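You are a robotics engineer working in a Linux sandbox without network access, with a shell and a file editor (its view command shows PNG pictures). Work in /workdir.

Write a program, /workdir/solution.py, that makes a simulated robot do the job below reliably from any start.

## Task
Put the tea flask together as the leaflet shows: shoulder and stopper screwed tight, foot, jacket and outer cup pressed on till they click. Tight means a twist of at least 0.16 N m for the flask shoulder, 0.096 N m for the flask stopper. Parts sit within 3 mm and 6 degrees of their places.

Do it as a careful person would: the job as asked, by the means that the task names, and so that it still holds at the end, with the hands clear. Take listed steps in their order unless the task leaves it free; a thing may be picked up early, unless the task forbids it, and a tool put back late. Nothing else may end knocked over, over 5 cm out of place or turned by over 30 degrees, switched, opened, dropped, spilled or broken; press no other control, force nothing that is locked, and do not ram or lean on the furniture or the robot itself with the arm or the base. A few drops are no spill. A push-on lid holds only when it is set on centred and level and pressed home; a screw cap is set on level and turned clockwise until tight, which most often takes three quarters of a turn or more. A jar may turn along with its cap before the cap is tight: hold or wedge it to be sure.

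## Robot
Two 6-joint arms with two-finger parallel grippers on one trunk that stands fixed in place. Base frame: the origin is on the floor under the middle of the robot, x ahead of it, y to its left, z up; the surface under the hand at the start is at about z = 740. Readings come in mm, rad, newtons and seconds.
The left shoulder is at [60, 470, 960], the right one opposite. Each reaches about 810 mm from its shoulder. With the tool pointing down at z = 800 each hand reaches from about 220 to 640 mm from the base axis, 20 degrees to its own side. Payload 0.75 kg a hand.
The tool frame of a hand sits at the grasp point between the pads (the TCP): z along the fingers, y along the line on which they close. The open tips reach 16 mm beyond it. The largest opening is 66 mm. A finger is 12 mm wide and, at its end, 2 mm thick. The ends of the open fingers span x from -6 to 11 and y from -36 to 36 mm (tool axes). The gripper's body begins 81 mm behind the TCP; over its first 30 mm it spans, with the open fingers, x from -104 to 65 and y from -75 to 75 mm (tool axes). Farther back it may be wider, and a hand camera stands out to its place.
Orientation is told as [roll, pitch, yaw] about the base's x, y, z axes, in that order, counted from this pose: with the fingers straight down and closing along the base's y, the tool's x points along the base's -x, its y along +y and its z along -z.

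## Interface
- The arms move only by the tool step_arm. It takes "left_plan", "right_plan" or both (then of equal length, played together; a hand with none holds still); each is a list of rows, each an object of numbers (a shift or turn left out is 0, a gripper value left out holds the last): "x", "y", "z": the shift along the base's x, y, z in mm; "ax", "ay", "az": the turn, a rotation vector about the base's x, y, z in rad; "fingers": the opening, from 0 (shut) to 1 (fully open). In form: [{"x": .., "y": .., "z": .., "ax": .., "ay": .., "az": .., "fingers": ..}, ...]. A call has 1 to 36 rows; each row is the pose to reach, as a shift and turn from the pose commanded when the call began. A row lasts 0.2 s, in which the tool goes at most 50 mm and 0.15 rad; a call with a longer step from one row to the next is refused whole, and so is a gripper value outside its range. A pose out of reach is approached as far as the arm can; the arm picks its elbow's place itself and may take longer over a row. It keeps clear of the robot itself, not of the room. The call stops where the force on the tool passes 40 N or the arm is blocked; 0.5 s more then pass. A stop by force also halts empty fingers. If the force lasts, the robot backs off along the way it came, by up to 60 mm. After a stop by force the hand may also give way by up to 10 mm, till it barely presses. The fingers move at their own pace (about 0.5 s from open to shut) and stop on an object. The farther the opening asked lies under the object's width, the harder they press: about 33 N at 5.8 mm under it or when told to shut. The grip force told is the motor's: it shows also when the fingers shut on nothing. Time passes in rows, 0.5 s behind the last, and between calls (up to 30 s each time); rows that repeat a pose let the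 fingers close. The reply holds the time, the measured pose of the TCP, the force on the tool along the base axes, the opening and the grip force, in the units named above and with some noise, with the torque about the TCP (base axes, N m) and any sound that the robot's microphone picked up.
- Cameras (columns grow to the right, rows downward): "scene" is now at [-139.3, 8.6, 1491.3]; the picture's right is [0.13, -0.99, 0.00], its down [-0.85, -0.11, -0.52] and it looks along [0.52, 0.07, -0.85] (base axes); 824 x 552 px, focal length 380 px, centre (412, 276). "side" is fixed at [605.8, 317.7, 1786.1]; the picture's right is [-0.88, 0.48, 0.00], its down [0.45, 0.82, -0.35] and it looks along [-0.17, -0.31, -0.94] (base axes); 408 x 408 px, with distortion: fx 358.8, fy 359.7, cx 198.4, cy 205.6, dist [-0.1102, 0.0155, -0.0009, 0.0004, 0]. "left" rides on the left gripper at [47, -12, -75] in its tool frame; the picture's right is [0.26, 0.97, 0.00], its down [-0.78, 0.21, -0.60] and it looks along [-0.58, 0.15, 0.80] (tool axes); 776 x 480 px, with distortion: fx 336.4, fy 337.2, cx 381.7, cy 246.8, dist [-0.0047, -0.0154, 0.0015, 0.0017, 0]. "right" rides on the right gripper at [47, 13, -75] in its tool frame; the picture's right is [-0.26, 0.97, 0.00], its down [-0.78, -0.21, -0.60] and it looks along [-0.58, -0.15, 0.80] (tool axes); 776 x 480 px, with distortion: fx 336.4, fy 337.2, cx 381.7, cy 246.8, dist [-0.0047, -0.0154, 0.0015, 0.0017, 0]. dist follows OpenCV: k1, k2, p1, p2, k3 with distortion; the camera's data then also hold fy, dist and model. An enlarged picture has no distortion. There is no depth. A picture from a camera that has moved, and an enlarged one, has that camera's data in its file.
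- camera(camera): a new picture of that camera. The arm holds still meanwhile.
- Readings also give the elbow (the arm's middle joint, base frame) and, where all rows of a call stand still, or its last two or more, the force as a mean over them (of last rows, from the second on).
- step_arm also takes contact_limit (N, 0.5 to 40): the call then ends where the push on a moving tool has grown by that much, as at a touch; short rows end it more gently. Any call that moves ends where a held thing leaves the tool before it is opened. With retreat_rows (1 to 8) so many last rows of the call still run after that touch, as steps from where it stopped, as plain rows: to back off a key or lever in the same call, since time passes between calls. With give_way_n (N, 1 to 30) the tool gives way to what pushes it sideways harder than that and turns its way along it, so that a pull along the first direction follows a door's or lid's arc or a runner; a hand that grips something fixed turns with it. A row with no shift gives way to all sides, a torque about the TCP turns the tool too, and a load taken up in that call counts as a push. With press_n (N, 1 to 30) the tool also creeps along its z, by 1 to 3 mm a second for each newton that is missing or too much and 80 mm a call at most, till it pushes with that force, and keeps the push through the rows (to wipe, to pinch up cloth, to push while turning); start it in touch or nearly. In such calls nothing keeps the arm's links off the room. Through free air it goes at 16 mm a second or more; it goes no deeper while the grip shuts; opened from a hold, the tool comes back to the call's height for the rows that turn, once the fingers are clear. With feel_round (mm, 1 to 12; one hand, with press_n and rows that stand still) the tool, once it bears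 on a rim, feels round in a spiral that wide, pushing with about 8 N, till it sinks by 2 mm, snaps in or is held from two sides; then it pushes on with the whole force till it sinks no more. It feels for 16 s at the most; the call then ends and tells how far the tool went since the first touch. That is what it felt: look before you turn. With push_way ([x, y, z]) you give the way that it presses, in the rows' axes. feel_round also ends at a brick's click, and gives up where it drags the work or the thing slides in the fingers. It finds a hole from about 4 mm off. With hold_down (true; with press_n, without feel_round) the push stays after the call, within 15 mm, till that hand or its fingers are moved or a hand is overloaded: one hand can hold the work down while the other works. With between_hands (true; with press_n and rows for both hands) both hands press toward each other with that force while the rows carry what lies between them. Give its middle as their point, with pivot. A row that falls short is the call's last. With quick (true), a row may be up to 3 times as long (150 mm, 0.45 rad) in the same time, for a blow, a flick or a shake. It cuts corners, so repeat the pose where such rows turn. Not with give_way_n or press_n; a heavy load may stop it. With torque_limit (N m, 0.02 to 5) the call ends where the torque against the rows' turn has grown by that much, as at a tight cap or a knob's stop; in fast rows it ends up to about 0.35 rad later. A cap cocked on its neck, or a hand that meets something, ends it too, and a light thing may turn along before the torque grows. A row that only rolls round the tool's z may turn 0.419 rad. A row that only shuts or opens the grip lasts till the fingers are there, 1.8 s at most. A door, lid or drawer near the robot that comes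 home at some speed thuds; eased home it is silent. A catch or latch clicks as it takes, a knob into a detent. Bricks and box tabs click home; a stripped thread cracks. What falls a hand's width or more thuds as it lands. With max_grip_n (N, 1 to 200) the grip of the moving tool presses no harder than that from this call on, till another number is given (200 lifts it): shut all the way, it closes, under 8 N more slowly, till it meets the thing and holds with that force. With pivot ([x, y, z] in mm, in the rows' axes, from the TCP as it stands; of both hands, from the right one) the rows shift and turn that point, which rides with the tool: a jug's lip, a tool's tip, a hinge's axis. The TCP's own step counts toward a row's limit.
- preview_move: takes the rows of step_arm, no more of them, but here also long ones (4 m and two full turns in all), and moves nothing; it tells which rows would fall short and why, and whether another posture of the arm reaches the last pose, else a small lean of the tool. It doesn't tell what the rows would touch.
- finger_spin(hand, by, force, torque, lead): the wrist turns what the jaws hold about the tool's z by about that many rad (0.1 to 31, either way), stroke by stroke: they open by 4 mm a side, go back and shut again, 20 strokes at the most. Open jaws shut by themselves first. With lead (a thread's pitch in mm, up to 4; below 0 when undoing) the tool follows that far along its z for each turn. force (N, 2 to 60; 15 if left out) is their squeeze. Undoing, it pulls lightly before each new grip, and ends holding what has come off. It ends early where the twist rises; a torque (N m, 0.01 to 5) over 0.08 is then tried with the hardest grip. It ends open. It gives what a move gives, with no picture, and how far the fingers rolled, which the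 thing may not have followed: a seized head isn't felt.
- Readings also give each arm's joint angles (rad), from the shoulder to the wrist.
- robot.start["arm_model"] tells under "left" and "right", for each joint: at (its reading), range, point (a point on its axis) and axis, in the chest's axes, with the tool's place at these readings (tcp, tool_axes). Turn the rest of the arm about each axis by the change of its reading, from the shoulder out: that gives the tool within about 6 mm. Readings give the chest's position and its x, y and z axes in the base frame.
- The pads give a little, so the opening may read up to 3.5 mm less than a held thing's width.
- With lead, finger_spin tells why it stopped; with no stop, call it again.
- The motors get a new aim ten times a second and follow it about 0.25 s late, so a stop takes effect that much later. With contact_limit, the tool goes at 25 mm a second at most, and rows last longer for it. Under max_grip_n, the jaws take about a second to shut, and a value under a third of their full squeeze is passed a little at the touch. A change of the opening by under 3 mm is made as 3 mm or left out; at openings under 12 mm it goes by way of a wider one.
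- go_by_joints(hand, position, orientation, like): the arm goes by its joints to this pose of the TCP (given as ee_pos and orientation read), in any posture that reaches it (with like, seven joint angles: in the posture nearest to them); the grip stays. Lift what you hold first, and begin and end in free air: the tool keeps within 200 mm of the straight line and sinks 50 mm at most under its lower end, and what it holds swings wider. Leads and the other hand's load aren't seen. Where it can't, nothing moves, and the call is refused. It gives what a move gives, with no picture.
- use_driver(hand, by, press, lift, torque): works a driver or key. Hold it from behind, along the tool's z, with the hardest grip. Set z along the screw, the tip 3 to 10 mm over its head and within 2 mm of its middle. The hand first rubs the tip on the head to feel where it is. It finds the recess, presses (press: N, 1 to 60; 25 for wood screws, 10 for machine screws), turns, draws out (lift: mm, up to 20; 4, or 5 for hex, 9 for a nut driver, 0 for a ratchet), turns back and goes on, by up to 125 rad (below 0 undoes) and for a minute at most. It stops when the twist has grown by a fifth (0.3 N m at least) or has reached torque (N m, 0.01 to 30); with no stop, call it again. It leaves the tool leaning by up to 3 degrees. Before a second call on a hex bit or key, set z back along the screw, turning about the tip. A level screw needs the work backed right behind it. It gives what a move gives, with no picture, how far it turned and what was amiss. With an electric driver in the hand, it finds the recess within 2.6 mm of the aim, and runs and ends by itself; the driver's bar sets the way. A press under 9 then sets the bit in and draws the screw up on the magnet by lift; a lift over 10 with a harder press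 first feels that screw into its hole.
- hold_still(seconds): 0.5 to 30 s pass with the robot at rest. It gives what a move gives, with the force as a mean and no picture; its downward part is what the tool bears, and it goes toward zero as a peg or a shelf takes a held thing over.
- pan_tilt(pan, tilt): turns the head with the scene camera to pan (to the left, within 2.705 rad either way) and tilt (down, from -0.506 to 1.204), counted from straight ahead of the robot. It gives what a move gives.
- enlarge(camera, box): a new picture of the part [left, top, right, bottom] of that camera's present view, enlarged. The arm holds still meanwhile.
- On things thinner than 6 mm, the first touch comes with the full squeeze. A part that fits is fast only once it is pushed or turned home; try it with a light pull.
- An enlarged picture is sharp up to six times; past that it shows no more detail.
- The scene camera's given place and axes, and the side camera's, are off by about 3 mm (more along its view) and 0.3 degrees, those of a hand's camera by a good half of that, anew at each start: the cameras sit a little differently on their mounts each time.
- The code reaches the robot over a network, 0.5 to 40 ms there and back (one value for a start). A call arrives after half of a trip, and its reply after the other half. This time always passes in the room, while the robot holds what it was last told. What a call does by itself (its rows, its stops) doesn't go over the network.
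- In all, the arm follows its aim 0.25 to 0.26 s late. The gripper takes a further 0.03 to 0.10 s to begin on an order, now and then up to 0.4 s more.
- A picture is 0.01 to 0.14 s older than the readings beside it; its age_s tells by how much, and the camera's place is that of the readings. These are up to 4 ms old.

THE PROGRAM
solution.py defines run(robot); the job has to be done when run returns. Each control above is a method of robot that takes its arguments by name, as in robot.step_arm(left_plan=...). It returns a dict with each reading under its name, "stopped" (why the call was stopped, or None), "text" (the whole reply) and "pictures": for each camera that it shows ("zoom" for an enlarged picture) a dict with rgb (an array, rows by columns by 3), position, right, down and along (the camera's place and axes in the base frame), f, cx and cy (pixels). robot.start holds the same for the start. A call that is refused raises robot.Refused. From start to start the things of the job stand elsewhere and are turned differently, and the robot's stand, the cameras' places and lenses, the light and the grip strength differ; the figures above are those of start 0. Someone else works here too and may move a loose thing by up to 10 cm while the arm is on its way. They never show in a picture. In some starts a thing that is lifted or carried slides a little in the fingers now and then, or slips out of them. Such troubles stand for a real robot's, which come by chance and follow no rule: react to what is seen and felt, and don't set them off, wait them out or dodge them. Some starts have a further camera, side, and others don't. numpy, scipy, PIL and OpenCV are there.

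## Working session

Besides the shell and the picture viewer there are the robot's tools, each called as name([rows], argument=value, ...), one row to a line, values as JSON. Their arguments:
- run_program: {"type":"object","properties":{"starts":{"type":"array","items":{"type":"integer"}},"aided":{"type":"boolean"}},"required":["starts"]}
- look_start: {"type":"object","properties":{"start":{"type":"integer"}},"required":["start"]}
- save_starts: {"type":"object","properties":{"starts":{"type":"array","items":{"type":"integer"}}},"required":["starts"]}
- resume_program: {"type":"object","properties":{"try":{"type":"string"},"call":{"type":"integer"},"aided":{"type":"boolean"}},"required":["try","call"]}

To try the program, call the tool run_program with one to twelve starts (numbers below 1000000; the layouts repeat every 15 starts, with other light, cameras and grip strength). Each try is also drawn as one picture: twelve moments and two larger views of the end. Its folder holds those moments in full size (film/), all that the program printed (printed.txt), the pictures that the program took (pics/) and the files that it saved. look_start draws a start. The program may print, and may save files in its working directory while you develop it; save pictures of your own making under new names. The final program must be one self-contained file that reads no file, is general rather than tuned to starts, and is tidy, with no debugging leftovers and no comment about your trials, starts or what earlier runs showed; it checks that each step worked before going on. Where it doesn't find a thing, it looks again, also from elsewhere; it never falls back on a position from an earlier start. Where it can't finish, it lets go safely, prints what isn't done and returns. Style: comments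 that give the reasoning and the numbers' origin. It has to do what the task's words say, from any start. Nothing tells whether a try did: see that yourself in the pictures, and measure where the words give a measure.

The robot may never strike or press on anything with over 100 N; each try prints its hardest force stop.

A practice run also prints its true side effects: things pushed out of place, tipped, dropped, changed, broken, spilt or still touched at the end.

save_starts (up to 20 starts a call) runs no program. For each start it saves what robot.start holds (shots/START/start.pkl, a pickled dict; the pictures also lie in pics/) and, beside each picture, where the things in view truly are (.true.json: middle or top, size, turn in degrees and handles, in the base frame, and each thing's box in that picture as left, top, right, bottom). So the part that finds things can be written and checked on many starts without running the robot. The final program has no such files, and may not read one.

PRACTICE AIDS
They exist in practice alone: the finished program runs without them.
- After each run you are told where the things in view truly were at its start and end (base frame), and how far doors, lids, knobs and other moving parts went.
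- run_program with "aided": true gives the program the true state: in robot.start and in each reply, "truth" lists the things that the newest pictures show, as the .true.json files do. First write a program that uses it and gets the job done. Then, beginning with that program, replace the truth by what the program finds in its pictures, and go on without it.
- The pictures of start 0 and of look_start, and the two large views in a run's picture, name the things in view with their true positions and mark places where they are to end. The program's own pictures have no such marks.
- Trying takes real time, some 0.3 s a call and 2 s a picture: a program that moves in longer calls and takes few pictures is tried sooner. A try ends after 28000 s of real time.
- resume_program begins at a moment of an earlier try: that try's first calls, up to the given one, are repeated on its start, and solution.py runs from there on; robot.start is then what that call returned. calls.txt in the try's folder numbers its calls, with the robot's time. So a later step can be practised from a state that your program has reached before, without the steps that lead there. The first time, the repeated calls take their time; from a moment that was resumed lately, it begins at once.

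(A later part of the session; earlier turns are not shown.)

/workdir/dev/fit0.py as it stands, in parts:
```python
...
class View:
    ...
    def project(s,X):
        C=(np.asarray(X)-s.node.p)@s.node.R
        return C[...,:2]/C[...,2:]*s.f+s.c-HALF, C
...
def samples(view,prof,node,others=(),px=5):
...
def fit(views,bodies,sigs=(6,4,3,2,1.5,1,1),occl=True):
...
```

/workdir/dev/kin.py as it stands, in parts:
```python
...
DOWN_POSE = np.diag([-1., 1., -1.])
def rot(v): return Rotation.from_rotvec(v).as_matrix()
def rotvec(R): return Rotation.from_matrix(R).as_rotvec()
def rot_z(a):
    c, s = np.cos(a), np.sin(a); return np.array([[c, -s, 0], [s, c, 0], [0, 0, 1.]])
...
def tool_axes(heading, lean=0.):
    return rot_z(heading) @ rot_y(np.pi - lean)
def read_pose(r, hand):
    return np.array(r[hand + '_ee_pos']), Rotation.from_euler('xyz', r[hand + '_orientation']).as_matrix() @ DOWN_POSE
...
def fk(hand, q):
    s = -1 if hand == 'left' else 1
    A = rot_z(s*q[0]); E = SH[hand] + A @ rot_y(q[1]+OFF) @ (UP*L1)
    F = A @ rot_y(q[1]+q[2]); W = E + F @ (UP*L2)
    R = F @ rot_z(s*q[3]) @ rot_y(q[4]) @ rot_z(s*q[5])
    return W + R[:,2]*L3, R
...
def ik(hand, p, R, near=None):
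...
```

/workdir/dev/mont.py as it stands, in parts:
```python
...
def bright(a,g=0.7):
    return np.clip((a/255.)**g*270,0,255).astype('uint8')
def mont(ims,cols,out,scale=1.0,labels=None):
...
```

View /workdir/pics/a.png

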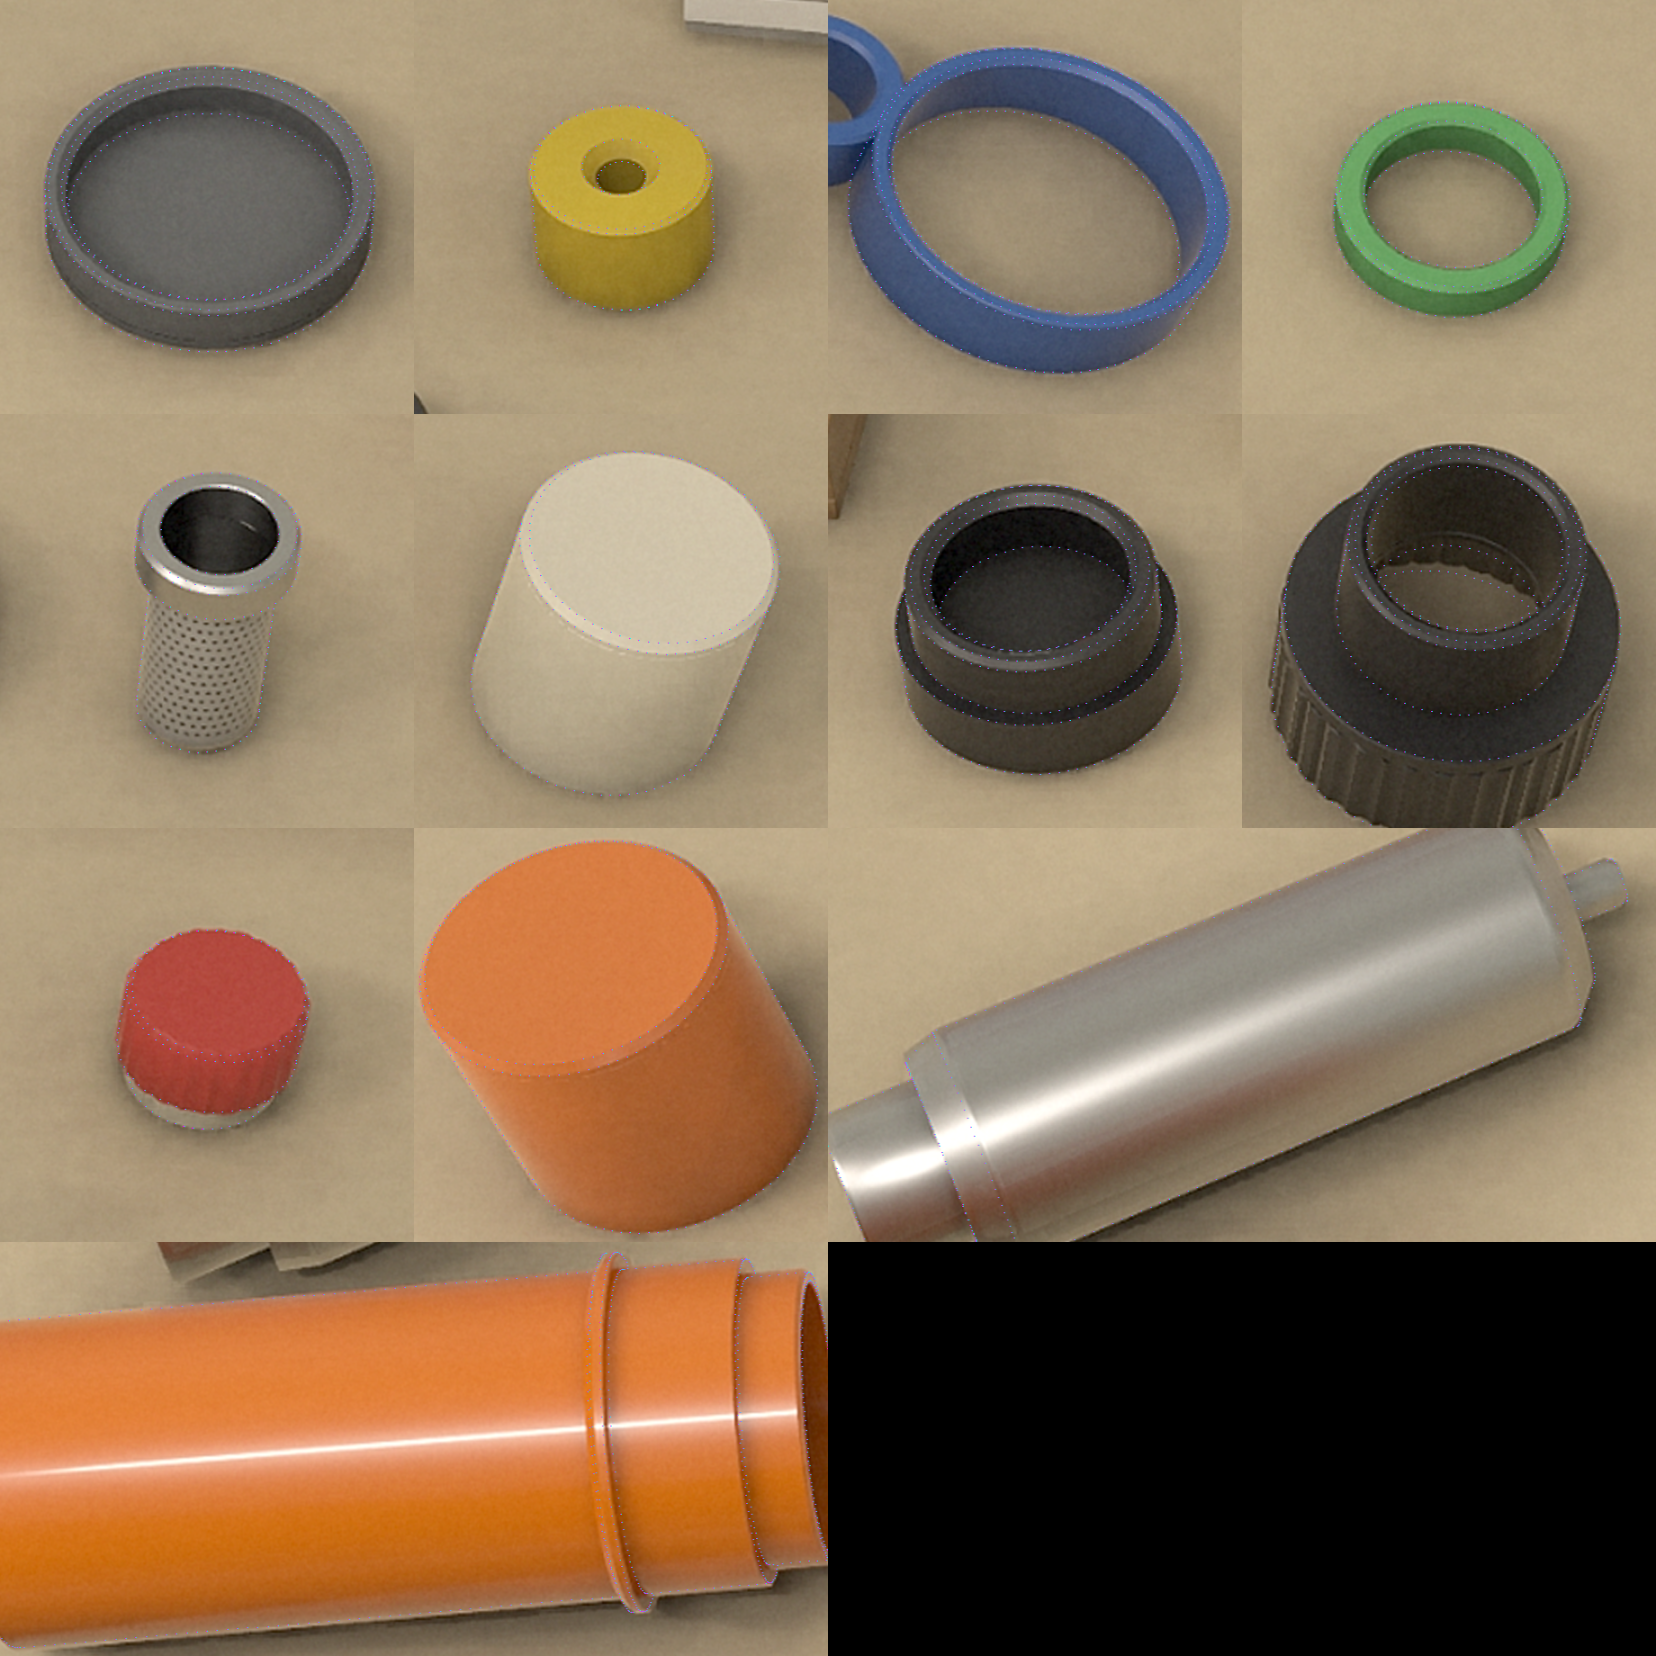

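```bash
cd /workdir/dev; cat > t2.py <<'EOF'
from fit0 import *; from prof0 import *; from mont import *
import pickle
np.set_printoptions(precision=2,suppress=True,linewidth=200,sign=' ',floatmode='fixed')
truth,log=pickle.load(open('../runs/004_start0/log.pkl','rb'))
N=pickle.load(open('N0.pkl','rb'))
# remove the scene camera's error by a similarity fit to the truth
nm=[n for n in N if n not in('steel liner','flask jacket','carry loop')]
A=np.array([np.r_[N[n].p[:2],1] for n in nm]); B=np.array([N[n].p0[:2] for n in nm]); M=np.linalg.lstsq(A,B,rcond=None)[0]
print(np.abs(A@M-B).max())
for n in N: N[n].p[:2]=np.r_[N[n].p[:2],1]@M; N[n].sig[:]=0
bodies=[(PROF[n],N[n]) for n in N]
def locate(v,bodies,S=45):
    us,ns=[],[]
    for prof,nd in bodies:
        if v.project(nd.p)[1][2]>20:
            X,u,n,I,P=samples(v,prof,nd,px=6); us.append(u); ns.append(n)
    u,n=np.vstack(us),np.vstack(ns)
    gx=cv2.Sobel(v.img,-1,1,0)/8; gy=cv2.Sobel(v.img,-1,0,1)/8; maps=[]
    for k in range(8):
        a=k*np.pi/8; d=np.linalg.norm(gx*np.cos(a)+gy*np.sin(a),axis=2); o=np.linalg.norm(gy*np.cos(a)-gx*np.sin(a),axis=2)
        d=np.maximum(d-o,0); maps.append(np.pad(cv2.GaussianBlur(d/(d+4),(0,0),2.5),S))
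    sc=np.zeros((2*S+1,)*2,'f4')
    for (x,y),k in zip(u.round().astype(int),np.round(np.arctan2(n[:,1],n[:,0])/np.pi*8).astype(int)%8): sc+=maps[k][y:y+2*S+1,x:x+2*S+1]
    j,i=np.unravel_index(sc.argmax(),sc.shape)
    v.node.R=v.node.R@rot(np.array([j-S,-(i-S),0])/v.f*0.9)
if __name__=='__main__':
  for l in log:
    if l['tag'] in('pose','step'):
        v=View(l['pic'],15,.1); locate(v,bodies)
        res=fit([v],bodies,(10,8,6,4,3,2,1.5,1,1),occl=False); w=np.concatenate([r[7] for r in res])
        h=l['cam']; p,R=read_pose(l['r'],h); dR=v.node.R@v.node.R0.T; ptrue=v.node.p+dR@(p-v.node.p0)
        q=np.delete(l['r'][h+'_joint angles'],2); A=rot_z((-1 if h=='left' else 1)*q[0])
        print(h[0],p.round().astype(int),'q',q,'dTCP',A.T@(ptrue-p),'dR',A.T@np.degrees(rotvec(dR)),'fit',w.mean().round(2),len(res))
EOF
python3 t2.py
```

```text
0.8208612140967944
l [ 499  184  903] q [ 0.57  0.65  1.11  0.02  1.38 -0.03] dTCP [ 3.50  5.76 -2.46] dR [-0.23  1.31  0.93] fit 0.46 6
l [ 501  182  848] q [ 0.57  0.72  1.19  0.02  1.23 -0.03] dTCP [ 0.91  2.69  1.77] dR [ 0.84  2.07  0.29] fit 0.46 5
l [ 495  182  827] q [ 0.57  0.51  1.74  0.07  0.43 -0.09] dTCP [ 2.73  0.89 -3.07] dR [ 0.29  1.09 -0.00] fit 0.51 5
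l [ 498  183  844] q [ 0.57  0.72  1.21  0.02  1.22 -0.04] dTCP [ 1.11  2.97  1.15] dR [ 0.87  2.12  0.22] fit 0.47 5
l [ 477  183  836] q [ 0.60  0.69  1.29 -0.01  1.19  1.01] dTCP [ 0.55  5.27 -4.10] dR [ 1.24  0.22  0.63] fit 0.54 5
l [ 475  182  844] q [ 0.60  0.68  1.27  0.03  1.23 -1.01] dTCP [ 0.58  0.76 -4.19] dR [ 0.95  0.98  0.41] fit 0.59 9
l [ 477  183  850] q [ 0.60  0.68  1.25  0.01  1.25 -2.00] dTCP [-3.44  1.21 -1.60] dR [ 1.33  0.67  0.45] fit 0.4 9
l [ 476  182  838] q [ 0.60  0.68  1.29  0.02  1.20 -0.01] dTCP [ 0.07  3.69  4.71] dR [ 0.22  2.61  0.18] fit 0.44 5
l [ 596  130  833] q [ 0.55  0.75  1.35  0.15  0.35 -0.18] dTCP [ 3.64 -0.36 -4.13] dR [ 0.36  0.58 -0.20] fit 0.7 2
l [ 379  105  884] q [ 0.85  0.56  1.35  0.01  1.27 -0.06] dTCP [ 1.67  3.56 -3.77] dR [ 1.22  1.13  0.54] fit 0.5 10
l [ 381  101  984] q [ 0.85  0.50  1.10  0.01  1.57 -0.05] dTCP [ 3.21  3.25 -3.71] dR [ 1.29  1.30  0.75] fit 0.56 10
l [ 450  149  858] q [ 0.68  0.62  1.32  0.02  1.19 -0.04] dTCP [ 2.22  4.54  1.09] dR [ 0.31  1.97  0.18] fit 0.53 8
l [ 451  150  854] q [ 0.68  0.64  1.32  0.02  1.19 -0.03] dTCP [ 2.12  4.21  1.11] dR [ 0.48  2.11  0.33] fit 0.53 8
l [ 456  150  854] q [ 0.67  0.65  1.29  0.02  1.20 -0.03] dTCP [ 1.95  2.84  0.38] dR [ 0.72  1.94  0.54] fit 0.53 7
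l [ 454  152  852] q [ 0.67  0.65  1.30  0.02  1.20 -0.03] dTCP [ 1.86  3.56 -0.17] dR [ 0.70  1.80  0.50] fit 0.55 7
l [ 449  152  846] q [ 0.68  0.65  1.32  0.02  1.19 -0.03] dTCP [ 1.75  3.31 -2.38] dR [ 0.95  1.30  0.43] fit 0.56 8
l [ 444  153  840] q [ 0.68  0.65  1.34  0.02  1.18 -0.02] dTCP [ 1.67  3.68 -3.34] dR [ 0.93  1.08  0.31] fit 0.55 8
l [ 438  153  837] q [ 0.69  0.65  1.36  0.02  1.17 -0.02] dTCP [ 1.77  3.43 -2.85] dR [ 0.90  1.24  0.36] fit 0.52 8
l [ 438  154  837] q [ 0.69  0.65  1.36  0.02  1.17 -0.02] dTCP [ 1.87  3.46 -2.74] dR [ 0.88  1.23  0.36] fit 0.52 8
l [ 444  152  843] q [ 0.68  0.65  1.34  0.02  1.18 -0.02] dTCP [ 1.77  3.55 -2.72] dR [ 0.95  1.29  0.38] fit 0.55 8
l [ 446  154  843] q [ 0.68  0.65  1.34  0.02  1.18 -0.03] dTCP [ 1.84  3.38 -2.81] dR [ 0.95  1.24  0.40] fit 0.55 8
l [ 446  159  840] q [ 0.67  0.65  1.35  0.02  1.18 -0.04] dTCP [ 2.07  3.53 -3.12] dR [ 0.86  1.25  0.42] fit 0.54 7
l [ 445  160  838] q [ 0.67  0.65  1.36  0.02  1.17 -0.04] dTCP [ 2.04  3.53 -2.26] dR [ 0.75  1.40  0.39] fit 0.52 7
l [ 446  158  840] q [ 0.67  0.65  1.35  0.02  1.18 -0.03] dTCP [ 1.82  3.46 -2.71] dR [ 0.88  1.29  0.36] fit 0.55 7
l [ 447  152  846] q [ 0.68  0.65  1.33  0.02  1.18 -0.03] dTCP [ 1.86  3.41 -2.87] dR [ 0.96  1.20  0.46] fit 0.57 8
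l [ 448  148  850] q [ 0.69  0.65  1.31  0.02  1.19 -0.02] dTCP [ 2.78  4.68  1.33] dR [ 0.10  2.37  0.42] fit 0.49 8
l [ 448  144  853] q [ 0.69  0.65  1.30  0.02  1.19 -0.01] dTCP [ 2.06  4.84  0.49] dR [ 0.36  2.08  0.27] fit 0.52 8
l [ 447  148  849] q [ 0.69  0.65  1.32  0.02  1.19 -0.02] dTCP [ 1.64  4.04 -0.23] dR [ 0.64  1.90  0.39] fit 0.51 8
l [ 446  151  847] q [ 0.68  0.65  1.32  0.02  1.19 -0.02] dTCP [ 1.88  3.72 -3.42] dR [ 0.90  1.14  0.39] fit 0.57 8
l [ 445  152  847] q [ 0.68  0.65  1.32  0.02  1.20 -0.02] dTCP [ 2.10  3.22 -2.87] dR [ 0.95  1.29  0.44] fit 0.56 8
l [ 445  152  847] q [ 0.68  0.65  1.32  0.02  1.20 -0.02] dTCP [ 2.04  3.50 -2.98] dR [ 0.95  1.26  0.42] fit 0.56 8
l [ 447  151  847] q [ 0.68  0.65  1.32  0.02  1.19 -0.02] dTCP [ 1.85  3.53 -2.64] dR [ 0.96  1.21  0.46] fit 0.57 8
l [ 448  150  846] q [ 0.68  0.65  1.33  0.02  1.18 -0.02] dTCP [ 1.64  3.43 -2.29] dR [ 0.91  1.34  0.40] fit 0.56 8
l [ 448  150  845] q [ 0.68  0.65  1.33  0.02  1.16 -0.02] dTCP [ 1.63  3.72 -2.12] dR [ 0.89  1.39  0.37] fit 0.56 8
l [ 448  150  845] q [ 0.68  0.65  1.33  0.02  1.17 -0.02] dTCP [ 1.49  3.88 -2.09] dR [ 0.87  1.37  0.33] fit 0.55 8
l [ 446  152  844] q [ 0.68  0.65  1.33  0.02  1.18 -0.02] dTCP [ 1.79  3.55 -2.65] dR [ 0.95  1.28  0.42] fit 0.56 8
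r [ 420 -153  901] q [ 0.72  0.49  1.40  0.02  1.24  0.02] dTCP [ 3.98  2.74 -1.66] dR [-0.37 -1.16 -1.11] fit 0.58 9
r [ 421 -152  855] q [ 0.72  0.56  1.46  0.02  1.12  0.01] dTCP [ 3.84  3.10 -1.51] dR [-0.39 -1.20 -1.10] fit 0.56 8
r [ 455 -132  836] q [ 0.70  0.49  1.74  0.03  0.46 -0.02] dTCP [ 4.12  4.59  1.87] dR [ 0.07 -1.26 -0.88] fit 0.52 7
r [ 399 -102  851] q [ 0.82  0.63  1.33  0.02  1.18 -0.88] dTCP [ 3.94  4.81 -0.22] dR [-0.84 -0.91 -1.16] fit 0.51 10
r [ 400 -102  848] q [ 0.83  0.63  1.35 -0.01  1.16  1.13] dTCP [ 3.67  0.81 -1.25] dR [ 0.07 -1.36 -0.15] fit 0.36 6
r [556 -72 828] q [ 0.67  0.76  1.34  0.10  0.35 -0.12] dTCP [ 3.42  3.52  3.09] dR [ 0.76 -0.81  0.16] fit 0.51 5
```

```bash
cd /workdir; cat > solution.py <<'EOF'
import sys; sys.path.insert(0,'/workdir/dev')
from kin import *
import pickle, time
np.set_printoptions(precision=2,suppress=True,linewidth=200)
def run(robot):
    r=robot.start; log=[]; cmd={}
    def note(h,r,tag):
        log.append(dict(h=h,tag=tag,cmd=cmd[h],qc=ik(h,*cmd[h],near=np.delete(r[h+'_joint angles'],2)),q=np.delete(r[h+'_joint angles'],2),pose=read_pose(r,h),F=r[h+'_ft_force'],M=r[h+'_moment'],t=r['t'],stopped=r['stopped']))
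    def byj(h,p,R):
        r=robot.go_by_joints(hand=h,position=list(map(float,p)),orientation=Rotation.from_matrix(R@DOWN_POSE).as_euler('xyz').tolist())
        cmd[h]=(np.array(p,float),R); note(h,r,'byj'); return r
    def go(h,p,R,tag='',hold=2,**kw):
        d=np.array(p)-cmd[h][0]; w=rotvec(R@cmd[h][1].T)
        n=max(1,int(np.ceil(max(np.linalg.norm(d)/35,np.linalg.norm(w)/0.11))))
        rows=[dict(zip(('x','y','z','ax','ay','az'),map(float,np.r_[d,w]*min(1,(i+1)/n)))) for i in range(n+hold)]
        cmd[h]=(np.array(p,float),R)
        r=robot.step_arm(**{h+'_plan':rows},**kw); note(h,r,tag); return r
    byj('right',[320,-540,1020],tool_axes(0))
    for h,p,R in (('left',[400,150,900],tool_axes(-.75)),('left',[400,150,1050],tool_axes(-.75,1.4)),('left',[600,150,870],tool_axes(-.5,.6)),('right',[400,-150,900],tool_axes(.75))):
        if h=='right': byj('left',[340,640,1020],tool_axes(0))
        r=byj(h,p,R); print(r['text'][:60] if 0 else '',r['stopped'])
        q0=ik(h,np.array(p,float),R)
        for k in range(2): note(h,robot.hold_still(seconds=4),'still')
        for j in range(6):
            for a in (1,2,4,3,2,1,0,-1,-2,-4,-3,-2,-1,0):
                q=q0.copy(); q[j]+=np.radians(a)*(1.5 if j>2 else 1); go(h,*fk(h,q),tag=f'j{j}')
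    pickle.dump(log,open('log.pkl','wb'))
EOF
```

```text
(no output)
```

run_program(starts=[0])

```text
start 0: the program ran to its end; ended at 431 s after 350 calls; force stops 0; side effects: none; picture: runs/005_start0/film.png
truly, at the start (base frame, mm): flask boot middle [537.0, 70.0, 746.0], turned 22.0 degrees; liner cushion middle [631.0, 151.0, 752.0], turned -52.0 degrees; steel liner middle [375.0, 269.0, 764.0], turned -146.0 degrees; carry loop middle [457.0, -291.0, 748.0], turned 63.0 degrees; neck gasket middle [393.0, -18.0, 745.0], turned 147.0 degrees; tea strainer middle [522.0, -10.0, 767.0], turned -5.0 degrees; inner cup middle [449.0, -174.0, 764.0], turned 50.0 degrees; flask foot middle [537.0, 203.0, 755.0], turned -169.0 degrees; flask jacket middle [277.0, 268.0, 772.0], turned 101.0 degrees; flask shoulder middle [291.0, -50.0, 767.0], turned 9.0 degrees; flask stopper middle [609.0, -89.0, 753.0], turned -34.0 degrees; outer cup middle [377.0, 471.0, 766.0], turned -74.0 degrees; liner block middle [610.0, 290.0, 752.0], turned -90.0 degrees
truly, at the end (base frame, mm): flask boot middle [537.0, 70.0, 746.0], turned 22.0 degrees; liner cushion middle [631.0, 151.0, 752.0], turned -52.0 degrees; steel liner middle [375.0, 269.0, 764.0], turned -146.0 degrees; carry loop middle [457.0, -291.0, 748.0], turned 63.0 degrees; neck gasket middle [393.0, -18.0, 745.0], turned 147.0 degrees; tea strainer middle [522.0, -10.0, 767.0], turned -5.0 degrees; inner cup middle [449.0, -174.0, 764.0], turned 50.0 degrees; flask foot middle [537.0, 203.0, 755.0], turned -169.0 degrees; flask jacket middle [277.0, 268.0, 772.0], turned 101.0 degrees; flask shoulder middle [291.0, -50.0, 767.0], turned 9.0 degrees; flask stopper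 middle [609.0, -89.0, 753.0], turned -34.0 degrees; outer cup middle [377.0, 471.0, 766.0], turned -74.0 degrees; flask leaflet middle [793.0, -64.0, 873.0], turned -91.0 degrees
 None
 None
 None
 None
```

```bash
cd /workdir; d=$(ls -d runs/* | tail -1); cat > dev/t3.py <<EOF
from kin import *
import pickle
np.set_printoptions(precision=2,suppress=True,linewidth=200,sign=' ',floatmode='fixed')
log=pickle.load(open('../$d/log.pkl','rb'))
def jac(h,q):
    p,R=fk(h,q); J=np.zeros((6,6))
    for j in range(6):
        d=np.zeros(6); d[j]=1e-5; p2,R2=fk(h,q+d); J[:,j]=np.r_[(p2-p)/1000,rotvec(R2@R.T)]/1e-5
    return J
for l in log:
    l['tau']=jac(l['h'],l['q']).T@np.r_[l['F'],l['M']]; l['e']=np.degrees(l['q']-l['qc'])
    if l['tag'] in('byj','still'): print(l['tag'],l['h'],l['e'],l['tau'],fk(l['h'],l['q'])[0]-l['pose'][0])
S=[l for l in log if l['tag'][0]=='j']
for b in range(4):
  for j in range(6):
    B=S[b*84+j*14:b*84+j*14+14]; e=np.array([l['e'][j] for l in B]); t=np.array([l['tau'][j] for l in B]); c=np.polyfit(np.radians(e),t,1)
    print(b,j,' '.join('%5.2f'%x for x in e),'K %.1f t0 %.2f rms %.2f'%(c[0],c[1],np.std(t-np.polyval(c,np.radians(e)))))
EOF
cd dev; python3 t3.py
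```

```text
byj right [ 0.34  1.61 -0.19 -0.11 -0.08  0.46] [ 0.08  0.12 -1.55  0.14 -1.26  0.03] [-0.30 -0.40 -0.32]
byj left [ 0.22  0.49 -0.57  0.11  0.68  0.28] [ 0.02 -1.00 -1.03  0.02 -0.22  0.00] [-0.31 -0.29 -0.24]
still left [ 0.22  0.49 -0.57  0.11  0.63  0.22] [-0.06 -1.07 -1.05 -0.03 -0.15  0.02] [-0.16 -0.53 -0.05]
still left [ 0.22  0.49 -0.57  0.11  0.63  0.22] [ 0.07 -1.03 -1.04  0.09 -0.20  0.02] [-0.16 -0.53  0.05]
byj left [ 0.01  1.82 -0.23  0.40  0.66 -0.20] [-0.29  1.40 -0.91  0.02  0.15 -0.03] [-0.05 -0.13  0.42]
still left [ 0.01  1.82 -0.23  0.51  0.66 -0.32] [-0.21  1.70 -0.36 -0.00  0.36 -0.04] [ 0.17 -0.10  0.41]
still left [ 0.01  1.82 -0.23  0.51  0.66 -0.32] [-0.08  1.60 -0.68 -0.03  0.26 -0.04] [ 0.17 -0.10  0.41]
byj left [ 0.14  0.39  0.76  0.25  0.09 -0.37] [-0.21  0.02  2.02  0.03  1.25  0.04] [-0.11 -0.07 -0.34]
still left [ 0.14  0.50  0.64  0.25  0.32 -0.37] [-0.08  0.57  2.40  0.00  1.35 -0.01] [-0.44  0.11 -1.16]
still left [ 0.14  0.50  0.53  0.25  0.32 -0.37] [ 0.29  0.81  2.68  0.10  1.47  0.00] [ 0.05 -0.19 -0.39]
byj left [ 0.15  1.85 -0.14 -0.00 -0.43 -0.02] [ 0.30  0.10 -1.99  0.15 -1.53  0.00] [ 0.06  0.26 -0.25]
byj right [-0.06  0.14  0.92  0.00  0.11 -0.12] [-0.05  0.75  1.97 -0.02  1.24 -0.03] [-0.21  0.40  0.09]
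still right [-0.06  0.26  0.86 -0.11  0.11 -0.01] [-0.38  0.23  1.76 -0.12  1.33 -0.03] [-0.12 -0.35 -0.65]
still right [-0.06  0.26  0.86 -0.11  0.11 -0.01] [ 0.20  0.57  2.11  0.09  1.42 -0.03] [-0.12 -0.35 -0.65]
0 0 -0.15 -0.17 -0.17  0.26  0.23  0.25  0.34  0.13  0.22  0.33 -0.04 -0.18 -0.04 -0.06 K 41.3 t0 -0.12 rms 0.18
0 1  0.46  0.26  0.15  1.04  2.04  2.64  2.55  2.57  2.77  2.77  1.77  0.77  0.34  0.26 K 29.8 t0 -0.54 rms 0.38
0 2 -0.37 -0.05 -0.28  0.55  0.64  0.60  0.46  0.43  0.74  0.73 -0.09 -0.18 -0.15 -0.17 K 213.8 t0 -0.11 rms 0.57
0 3 -0.01 -0.08 -0.33  0.03 -0.02 -0.12 -0.11  0.12  0.19  0.10 -0.03 -0.21 -0.39  0.00 K 17.6 t0 -0.03 rms 0.09
0 4 -0.30  0.03  0.01  0.54  0.49  0.62  0.40  0.29  0.59  0.49  0.20 -0.10  0.01 -0.41 K 55.3 t0 0.08 rms 0.26
0 5 -0.30 -0.31 -0.22  0.02  0.20  0.10  0.28  0.12  0.30  0.32 -0.32 -0.39 -0.40 -0.29 K 3.3 t0 0.01 rms 0.02
1 0 -0.07 -0.10  0.02  0.22  0.02  0.10  0.12  0.04  0.00 -0.06 -0.08 -0.17 -0.08 -0.10 K 106.0 t0 -0.03 rms 0.32
1 1  0.77  0.05  0.06  1.06  1.94  1.97  1.94  1.73  1.87  1.75  0.75 -0.07 -0.04 -0.07 K 79.9 t0 -1.16 rms 0.27
1 2 -0.02 -0.11 -0.21  0.56  0.75  0.67  0.69  0.66  0.57  0.68 -0.15 -0.23 -0.14 -0.11 K 166.5 t0 -0.76 rms 0.39
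1 3  0.22  0.09  0.13 -0.09  0.49  0.33  0.11 -0.51  1.11 -0.02 -0.09  0.94 -0.11 -0.00 K 2.8 t0 0.00 rms 0.05
1 4 -0.09 -0.10 -0.24  0.29  0.47  0.60  1.01  0.79  0.28  0.88  0.47 -0.00 -0.01  0.21 K 20.7 t0 -0.44 rms 0.08
1 5 -0.90  0.00 -0.02 -0.29 -0.63  0.30 -0.09  0.66  0.56 -0.91 -1.03 -0.01  0.61 -0.84 K 1.1 t0 -0.01 rms 0.03
2 0 -0.06  0.03 -0.20  0.23  0.09 -0.00  0.19  0.11  0.13  0.18 -0.19 -0.10 -0.07 -0.21 K 64.3 t0 -0.03 rms 0.36
2 1  0.31  0.28  0.29  1.17  2.17  3.00  2.80  2.99  3.02  3.02  2.02  1.02  0.30  0.28 K 52.5 t0 -0.94 rms 0.24
2 2 -0.07 -0.04 -0.09  0.74  0.93  1.02  0.81  0.84  0.75  0.63  0.20 -0.28  0.04  0.01 K 168.0 t0 -0.51 rms 0.69
2 3  0.07 -0.05 -0.25  0.34  0.35  0.24  0.25  0.43  0.33  0.06 -0.46 -0.36 -0.08 -0.03 K 11.9 t0 0.01 rms 0.05
2 4 -0.32  0.01  0.10  0.80  0.41  0.59  0.32  0.61  0.91  0.59 -0.11 -0.12 -0.19 -0.31 K 33.6 t0 0.14 rms 0.32
2 5 -0.33  0.06 -0.13  0.34  0.06  0.02 -0.03 -0.08  0.05 -0.68  0.17 -0.47 -0.08 -0.03 K 0.9 t0 -0.01 rms 0.02
3 0 -0.09 -0.17 -0.17  0.15  0.11  0.14  0.11  0.13  0.16  0.21 -0.16 -0.24 -0.27 -0.29 K 18.2 t0 0.09 rms 0.19
3 1  0.35  0.43  0.04  1.04  2.04  2.47  2.55  2.57  2.37  2.37  1.37  0.37  0.28  0.14 K 33.9 t0 -0.58 rms 0.51
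3 2 -0.14 -0.17 -0.39  0.21  0.35  0.43  0.63  1.06  0.74  0.62  0.14  0.22  0.31  0.11 K 150.9 t0 -0.39 rms 1.02
3 3 -0.12 -0.42 -0.21 -0.09  0.09  0.28  0.00  0.18 -0.09  0.39 -0.08 -0.21 -0.10 -0.17 K 20.4 t0 -0.01 rms 0.11
3 4 -0.07 -0.37  0.13  0.14  0.03  0.50  0.68  0.41  0.59  0.21  0.03 -0.21 -0.51 -0.12 K 58.5 t0 0.12 rms 0.30
3 5 -0.47 -0.31 -0.62 -0.09  0.03  0.10  0.11  0.23  0.19  0.21 -0.72 -0.39 -0.68 -0.01 K 2.5 t0 0.01 rms 0.02
```

```bash
cd /workdir
cat > solution.py <<'EOF'
import sys; sys.path.insert(0,'/workdir/dev')
from kin import *
import pickle, time
np.set_printoptions(precision=2,suppress=True,linewidth=200)
def run(robot):
    r=robot.start; log=[]; cmd={}; pics=[]; last={}
    def note(h,r,tag):
        last['r']=r
        log.append(dict(h=h,tag=tag,cmd=cmd[h],qc=ik(h,*cmd[h],near=np.delete(r[h+'_joint angles'],2)),q=np.delete(r[h+'_joint angles'],2),pose=read_pose(r,h),F=r[h+'_ft_force'],M=r[h+'_moment'],t=r['t'],stopped=r['stopped'],text=r['text']))
    def byj(h,p,R):
        q=ik(h,np.array(p,float),R)
        r=robot.go_by_joints(hand=h,position=list(map(float,p)),orientation=Rotation.from_matrix(R@DOWN_POSE).as_euler('xyz').tolist(),like=np.insert(q,2,0).tolist())
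        cmd[h]=(np.array(p,float),R); note(h,r,'byj'); return r
    def row(h,p,R): return dict(zip(('x','y','z','ax','ay','az'),map(float,np.r_[np.array(p)-cmd[h][0],rotvec(R@cmd[h][1].T)])))
    def go(h,p,R,tag='',hold=2,fingers=None,**kw):
        d=np.array(p)-cmd[h][0]; w=rotvec(R@cmd[h][1].T)
        n=max(1,int(np.ceil(max(np.linalg.norm(d)/35,np.linalg.norm(w)/0.11))))
        rows=[dict(zip(('x','y','z','ax','ay','az'),map(float,np.r_[d,w]*min(1,(i+1)/n)))) for i in range(n+hold)]
        if fingers is not None: rows[0]['fingers']=fingers
        cmd[h]=(np.array(p,float),R)
        r=robot.step_arm(**{h+'_plan':rows},**kw); note(h,r,tag); return r
    def pic(h,tag):
        pics.append(dict(tag=tag,cam=h,pic=robot.camera(camera=h)['pictures'][h],r={k:v for k,v in last['r'].items() if k!='pictures'}))
    for h,p,R in (('left',[330,560,900],tool_axes(0)),('right',[330,-400,900],tool_axes(0))):
        byj(h,p,R)
        for f in (1,.7,.4,.15,0,1):
            go(h,p,R,'f',4,f); pic(h,'fingers')
    # the left hand seen by the right camera
    byj('right',[330,-80,900],tool_axes(1.2,.9))
    for hd in (1.2-np.pi/2,1.2-np.pi,1.2-1.5*np.pi+.2,1.2-.1):
        byj('left',[400,110,900],tool_axes(hd)); pic('right','hand')
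    byj('right',[320,-540,1020],tool_axes(0))
    # push on the table
    R=tool_axes(-.75); byj('left',[400,120,850],R); go('left',[400,120,790],R,'down',4,0)
    for z in (770,760,750,740,730,720,710,700,720,740,760,790): go('left',[400,120,z],R,'push')
    go('left',[400,120,760],R,'down')
    for n in (5,15,25):
        r=robot.step_arm(left_plan=[{}]*15,press_n=n); note('left',r,'press')
        r=robot.hold_still(seconds=1); note('left',r,'after')
    r=robot.step_arm(left_plan=[{'z':20},{'z':40},{'z':40},{'z':40}]); note('left',r,'up40')
    byj('left',[400,120,800],R)
    go('left',[400,120,735],R,'limit',contact_limit=4)
    r=robot.step_arm(left_plan=[{'z':20},{'z':40},{'z':40},{'z':40}]); note('left',r,'up40')
    # through the wrist's singularity
    byj('left',[400,170,1000],R)
    for Rb in (tool_axes(-.72,1.57),tool_axes(-.5,0),tool_axes(-.4,1.57)@rot_z(2.9),tool_axes(-.72,0)):
        qa=log[-1]['qc']; qb=ik('left',np.array([400,170,1000.]),Rb)
        for k in range(3):
            rows=[row('left',*fk('left',qa+(qb-qa)*(k*14+i+1)/42)) for i in range(14)]
            cmd['left']=fk('left',qa+(qb-qa)*(k+1)/3)
            r=robot.step_arm(left_plan=rows); note('left',r,'sing')
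    pickle.dump((log,pics),open('log.pkl','wb'))
EOF
```

```text
(no output)
```

run_program(starts=[0])

```text
start 0: the program ran to its end; ended at 121 s after 74 calls; force stops 2, the hardest at 51 N; side effects: none; picture: runs/006_start0/film.png
truly, at the start (base frame, mm): flask boot middle [537.0, 70.0, 746.0], turned 22.0 degrees; liner cushion middle [631.0, 151.0, 752.0], turned -52.0 degrees; steel liner middle [375.0, 269.0, 764.0], turned -146.0 degrees; carry loop middle [457.0, -291.0, 748.0], turned 63.0 degrees; neck gasket middle [393.0, -18.0, 745.0], turned 147.0 degrees; tea strainer middle [522.0, -10.0, 767.0], turned -5.0 degrees; inner cup middle [449.0, -174.0, 764.0], turned 50.0 degrees; flask foot middle [537.0, 203.0, 755.0], turned -169.0 degrees; flask jacket middle [277.0, 268.0, 772.0], turned 101.0 degrees; flask shoulder middle [291.0, -50.0, 767.0], turned 9.0 degrees; flask stopper middle [609.0, -89.0, 753.0], turned -34.0 degrees; outer cup middle [377.0, 471.0, 766.0], turned -74.0 degrees; liner block middle [610.0, 290.0, 752.0], turned -90.0 degrees
truly, at the end (base frame, mm): flask boot middle [537.0, 70.0, 746.0], turned 22.0 degrees; liner cushion middle [631.0, 151.0, 752.0], turned -52.0 degrees; steel liner middle [375.0, 269.0, 764.0], turned -146.0 degrees; carry loop middle [457.0, -291.0, 748.0], turned 63.0 degrees; neck gasket middle [393.0, -18.0, 745.0], turned 147.0 degrees; tea strainer middle [522.0, -10.0, 767.0], turned -5.0 degrees; inner cup middle [449.0, -174.0, 764.0], turned 50.0 degrees; flask foot middle [537.0, 203.0, 755.0], turned -169.0 degrees; flask jacket middle [277.0, 268.0, 772.0], turned 101.0 degrees; flask shoulder middle [291.0, -50.0, 767.0], turned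 9.0 degrees; flask stopper middle [609.0, -89.0, 753.0], turned -34.0 degrees; outer cup middle [377.0, 471.0, 766.0], turned -74.0 degrees; liner block middle [610.0, 290.0, 752.0], turned -90.0 degrees
```

```bash
cd /workdir; d=$(ls -d runs/* | tail -1); cat > dev/t4.py <<EOF
from kin import *; from mont import *
import pickle
np.set_printoptions(precision=2,suppress=True,linewidth=200,sign=' ',floatmode='fixed')
log,pics=pickle.load(open('../$d/log.pkl','rb'))
for l in log:
    if l['tag'] not in ('f','byj'): print(l['tag'],round(l['t']),l['pose'][0].round(1),np.degrees(l['q']-l['qc']),l['F'],l['M'] if l['tag']!='sing' else l['q'],l['stopped'] or '')
print([l['text'] for l in log if l['tag']=='press'][-1][-300:])
print([ (p['r'][p['cam']+'_opening']) for p in pics if p['tag']=='fingers'])
mont([bright(pics[i]['pic']['rgb'],.5) for i in (0,2,12,13,14,15)],2,'a')
EOF
cd dev; python3 t4.py
```

```text
down 44 [ 398.40  119.30  788.40] [ 0.18  0.25 -0.21  0.00  0.26  0.06] [1.8, -1.7, 2.0] [0.12, 0.15, 0.06] 
push 45 [ 397.60  119.90  767.50] [ 0.18  0.21  0.05  0.00  0.10  0.06] [-0.5, 0.2, 2.4] [0.05, 0.11, 0.04] 
push 46 [ 397.70  119.80  758.20] [ 0.18  0.14  0.02  0.00  0.09  0.06] [0.2, -1.4, 2.6] [0.1, 0.14, 0.06] 
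push 47 [ 397.90  119.40  757.30] [ 0.18 -0.93  0.05  0.00  1.07  0.06] [-6.4, 6.2, 19.8] [0.22, 0.25, -0.02] 
push 48 [ 398.00  119.20  757.10] [ 0.18 -2.04  0.15  0.00  2.08  0.06] [-13.7, 14.6, 30.8] [0.38, 0.39, 0.01] 
push 49 [ 398.30  118.90  757.30] [ 0.29 -3.41  0.32 -0.17  3.05  0.06] [-11.8, 10.4, 19.0] [0.2, 0.25, -0.07] stopped in row 2 (left hand): the force on the tool passed its limit at 51 N (the readings are from after the stop); the commanded pose is now the measured one
push 50 [ 398.50  118.60  757.30] [ 0.29 -4.69  0.55  0.00  4.11 -0.05] [-6.1, 6.9, 10.5] [0.24, 0.18, 0.0] 
push 52 [ 398.70  118.30  757.10] [ 0.29 -5.89  0.85  0.00  4.95 -0.05] [-13.9, 14.4, 26.3] [0.36, 0.31, -0.03] 
push 53 [ 398.60  118.60  757.40] [ 0.29 -7.34  1.21 -0.11  6.09  0.06] [-2.1, 1.8, 7.8] [-0.06, 0.04, 0.02] stopped in row 3 (left hand): the force on the tool passed its limit at 45 N (the readings are from after the stop); the commanded pose is now the measured one
push 54 [ 394.70  123.50  761.80] [ 0.29 -5.15  0.55 -0.17  6.34  0.06] [-0.8, 0.3, -3.3] [-0.09, -0.17, -0.01] 
push 55 [ 395.50  122.60  781.20] [ 0.29 -4.62 -0.36 -0.17  6.67  0.06] [0.4, 0.4, -4.1] [-0.08, -0.12, -0.04] 
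push 56 [ 396.20  121.90  801.70] [ 0.18 -4.21 -1.18 -0.17  7.19  0.06] [-0.7, 0.2, -3.1] [-0.16, -0.16, -0.03] 
push 57 [ 397.60  120.80  831.20] [ 0.18 -3.47 -2.61 -0.17  7.66  0.06] [-0.7, 0.9, -3.0] [-0.11, -0.17, -0.03] 
down 58 [ 403.40  114.50  826.40] [ 0.18 -6.62 -2.16 -0.17  7.71  0.06] [1.4, -1.5, 3.1] [0.12, 0.12, 0.02] 
press 62 [ 403.60  113.50  778.80] [ 0.29 -1.63 -1.18 -0.11  1.69  0.06] [0.8, -1.6, 2.4] [0.15, 0.11, 0.0] 
after 63 [ 403.70  113.40  778.80] [ 0.29 -1.63 -1.18 -0.11  1.69  0.06] [1.0, -1.3, 2.0] [0.14, 0.1, -0.02] 
press 67 [ 404.00  113.10  757.40] [ 0.29  0.89 -1.18 -0.11 -0.88  0.06] [-2.7, 4.1, 16.2] [0.0, 0.02, -0.02] 
after 68 [ 404.00  113.10  757.40] [ 0.29  0.89 -1.18 -0.11 -0.88  0.06] [-3.0, 2.7, 15.0] [-0.01, 0.0, 0.02] 
press 72 [ 404.10  112.90  757.20] [ 0.29  0.95 -1.18 -0.11 -1.00 -0.05] [-11.2, 12.0, 28.2] [0.2, 0.28, -0.04] 
after 74 [ 404.10  112.90  757.20] [ 0.29  0.95 -1.18 -0.11 -1.00 -0.05] [-10.5, 12.3, 28.8] [0.25, 0.33, -0.04] 
up40 75 [ 398.10  119.70  760.40] [ 0.29  0.54 -1.18 -0.11  1.98  0.06] [2.7, -3.0, -4.5] [-0.13, -0.13, -0.04] 
limit 78 [ 399.00  120.50  757.60] [ 0.18 -2.78  0.23 -0.17  2.86  0.12] [-2.0, 1.2, 6.4] [-0.17, -0.08, -0.01] stopped in row 2 (left hand): the force on the tool changed by as much as was asked; the commanded pose now lies on the row's line, as far along as the tool got
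up40 80 [ 394.60  125.20  781.60] [ 0.06 -5.47  0.06 -0.29  7.56  0.12] [-0.4, 0.8, -4.7] [-0.14, -0.11, 0.02] 
sing 84 [ 441.80  132.10  927.00] [ 0.13  2.59 -0.31 -0.29  0.80  0.41] [6.4, -5.3, -1.5] [ 0.73  0.30  1.70 -0.00  0.68 -0.01] 
sing 88 [ 445.40  127.50  932.20] [ 0.08  2.24 -0.09 -0.41  0.49  0.53] [5.6, -5.4, -2.1] [ 0.73  0.22  2.08 -0.00 -0.16 -0.00] 
sing 91 [ 401.00  169.10  984.10] [ 0.15  1.66 -0.21  0.44  1.09 -0.32] [4.1, -3.2, -4.1] [ 0.73  0.13  2.46  0.01 -0.98 -0.01] 
sing 94 [ 443.70  130.90  947.00] [-0.03  0.06  1.06  0.96 -0.48 -0.80] [-3.4, 4.8, 0.7] [ 0.72  0.18  2.10  0.02 -0.18  0.06] 
sing 98 [ 440.70  133.50  942.60] [-0.04  0.18  0.66 -0.01  0.00 -0.26] [-4.8, 4.6, -1.0] [ 0.72  0.26  1.71  0.00  0.66  0.14] 
sing 101 [ 398.80  172.10  994.20] [ 0.00  0.13  0.89 -0.11 -0.43 -0.17] [-7.2, 5.8, -2.5] [ 0.72  0.34  1.33 -0.00  1.48  0.22] 
sing 104 [ 405.90   78.80  932.70] [-0.20  2.50 -0.11 -0.05  0.49 -0.22] [5.4, -5.1, 0.0] [ 0.80  0.31  1.68  0.21  0.64  1.16] 
sing 108 [ 413.00   72.80  940.70] [-0.12  2.40 -0.31  0.24  0.54 -0.68] [5.2, -4.8, -2.5] [ 0.88  0.25  2.03  0.44 -0.21  2.09] 
sing 111 [ 401.30  169.70  985.20] [-0.20  1.84 -0.11  0.02  0.43 -0.27] [3.9, -3.8, -3.0] [ 0.95  0.18  2.40  0.65 -1.06  3.03] 
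sing 115 [ 408.80   74.10  955.40] [ 0.28  0.16  0.84  0.18 -0.26  0.14] [-4.3, 3.5, 1.5] [ 0.89  0.21  2.05  0.43 -0.22  2.03] 
sing 118 [ 402.00   78.00  948.30] [ 0.20  0.20  0.81  0.24 -0.20  0.39] [-5.1, 5.2, -0.9] [ 0.81  0.27  1.69  0.22  0.63  1.02] 
sing 121 [ 396.90  169.80  993.50] [ 0.17  0.25  0.89  0.17 -0.32  0.34] [-5.9, 5.3, -2.6] [ 0.73  0.34  1.33  0.00  1.48  0.01] 
007, 1.419, -0.257]
right_elbow: [41.2, -465.0, 1264.8]
left joints allow a turn about the tool's z of: [2.967, -2.967]
chest position: [-0.5, 0.1, 960.2]
chest axes: [[1.0, 0.0, 0.0006], [0.0, 1.0, -0.0002], [-0.0006, 0.0002, 1.0]]
head pan, tilt: [0.126, 1.021]
stops so far: 2, the hardest at 51 N
[66.0, 45.9, 26.1, 9.9, 0.0, 66.0, 66.0, 45.9, 26.1, 9.9, 0.0, 66.0]
```

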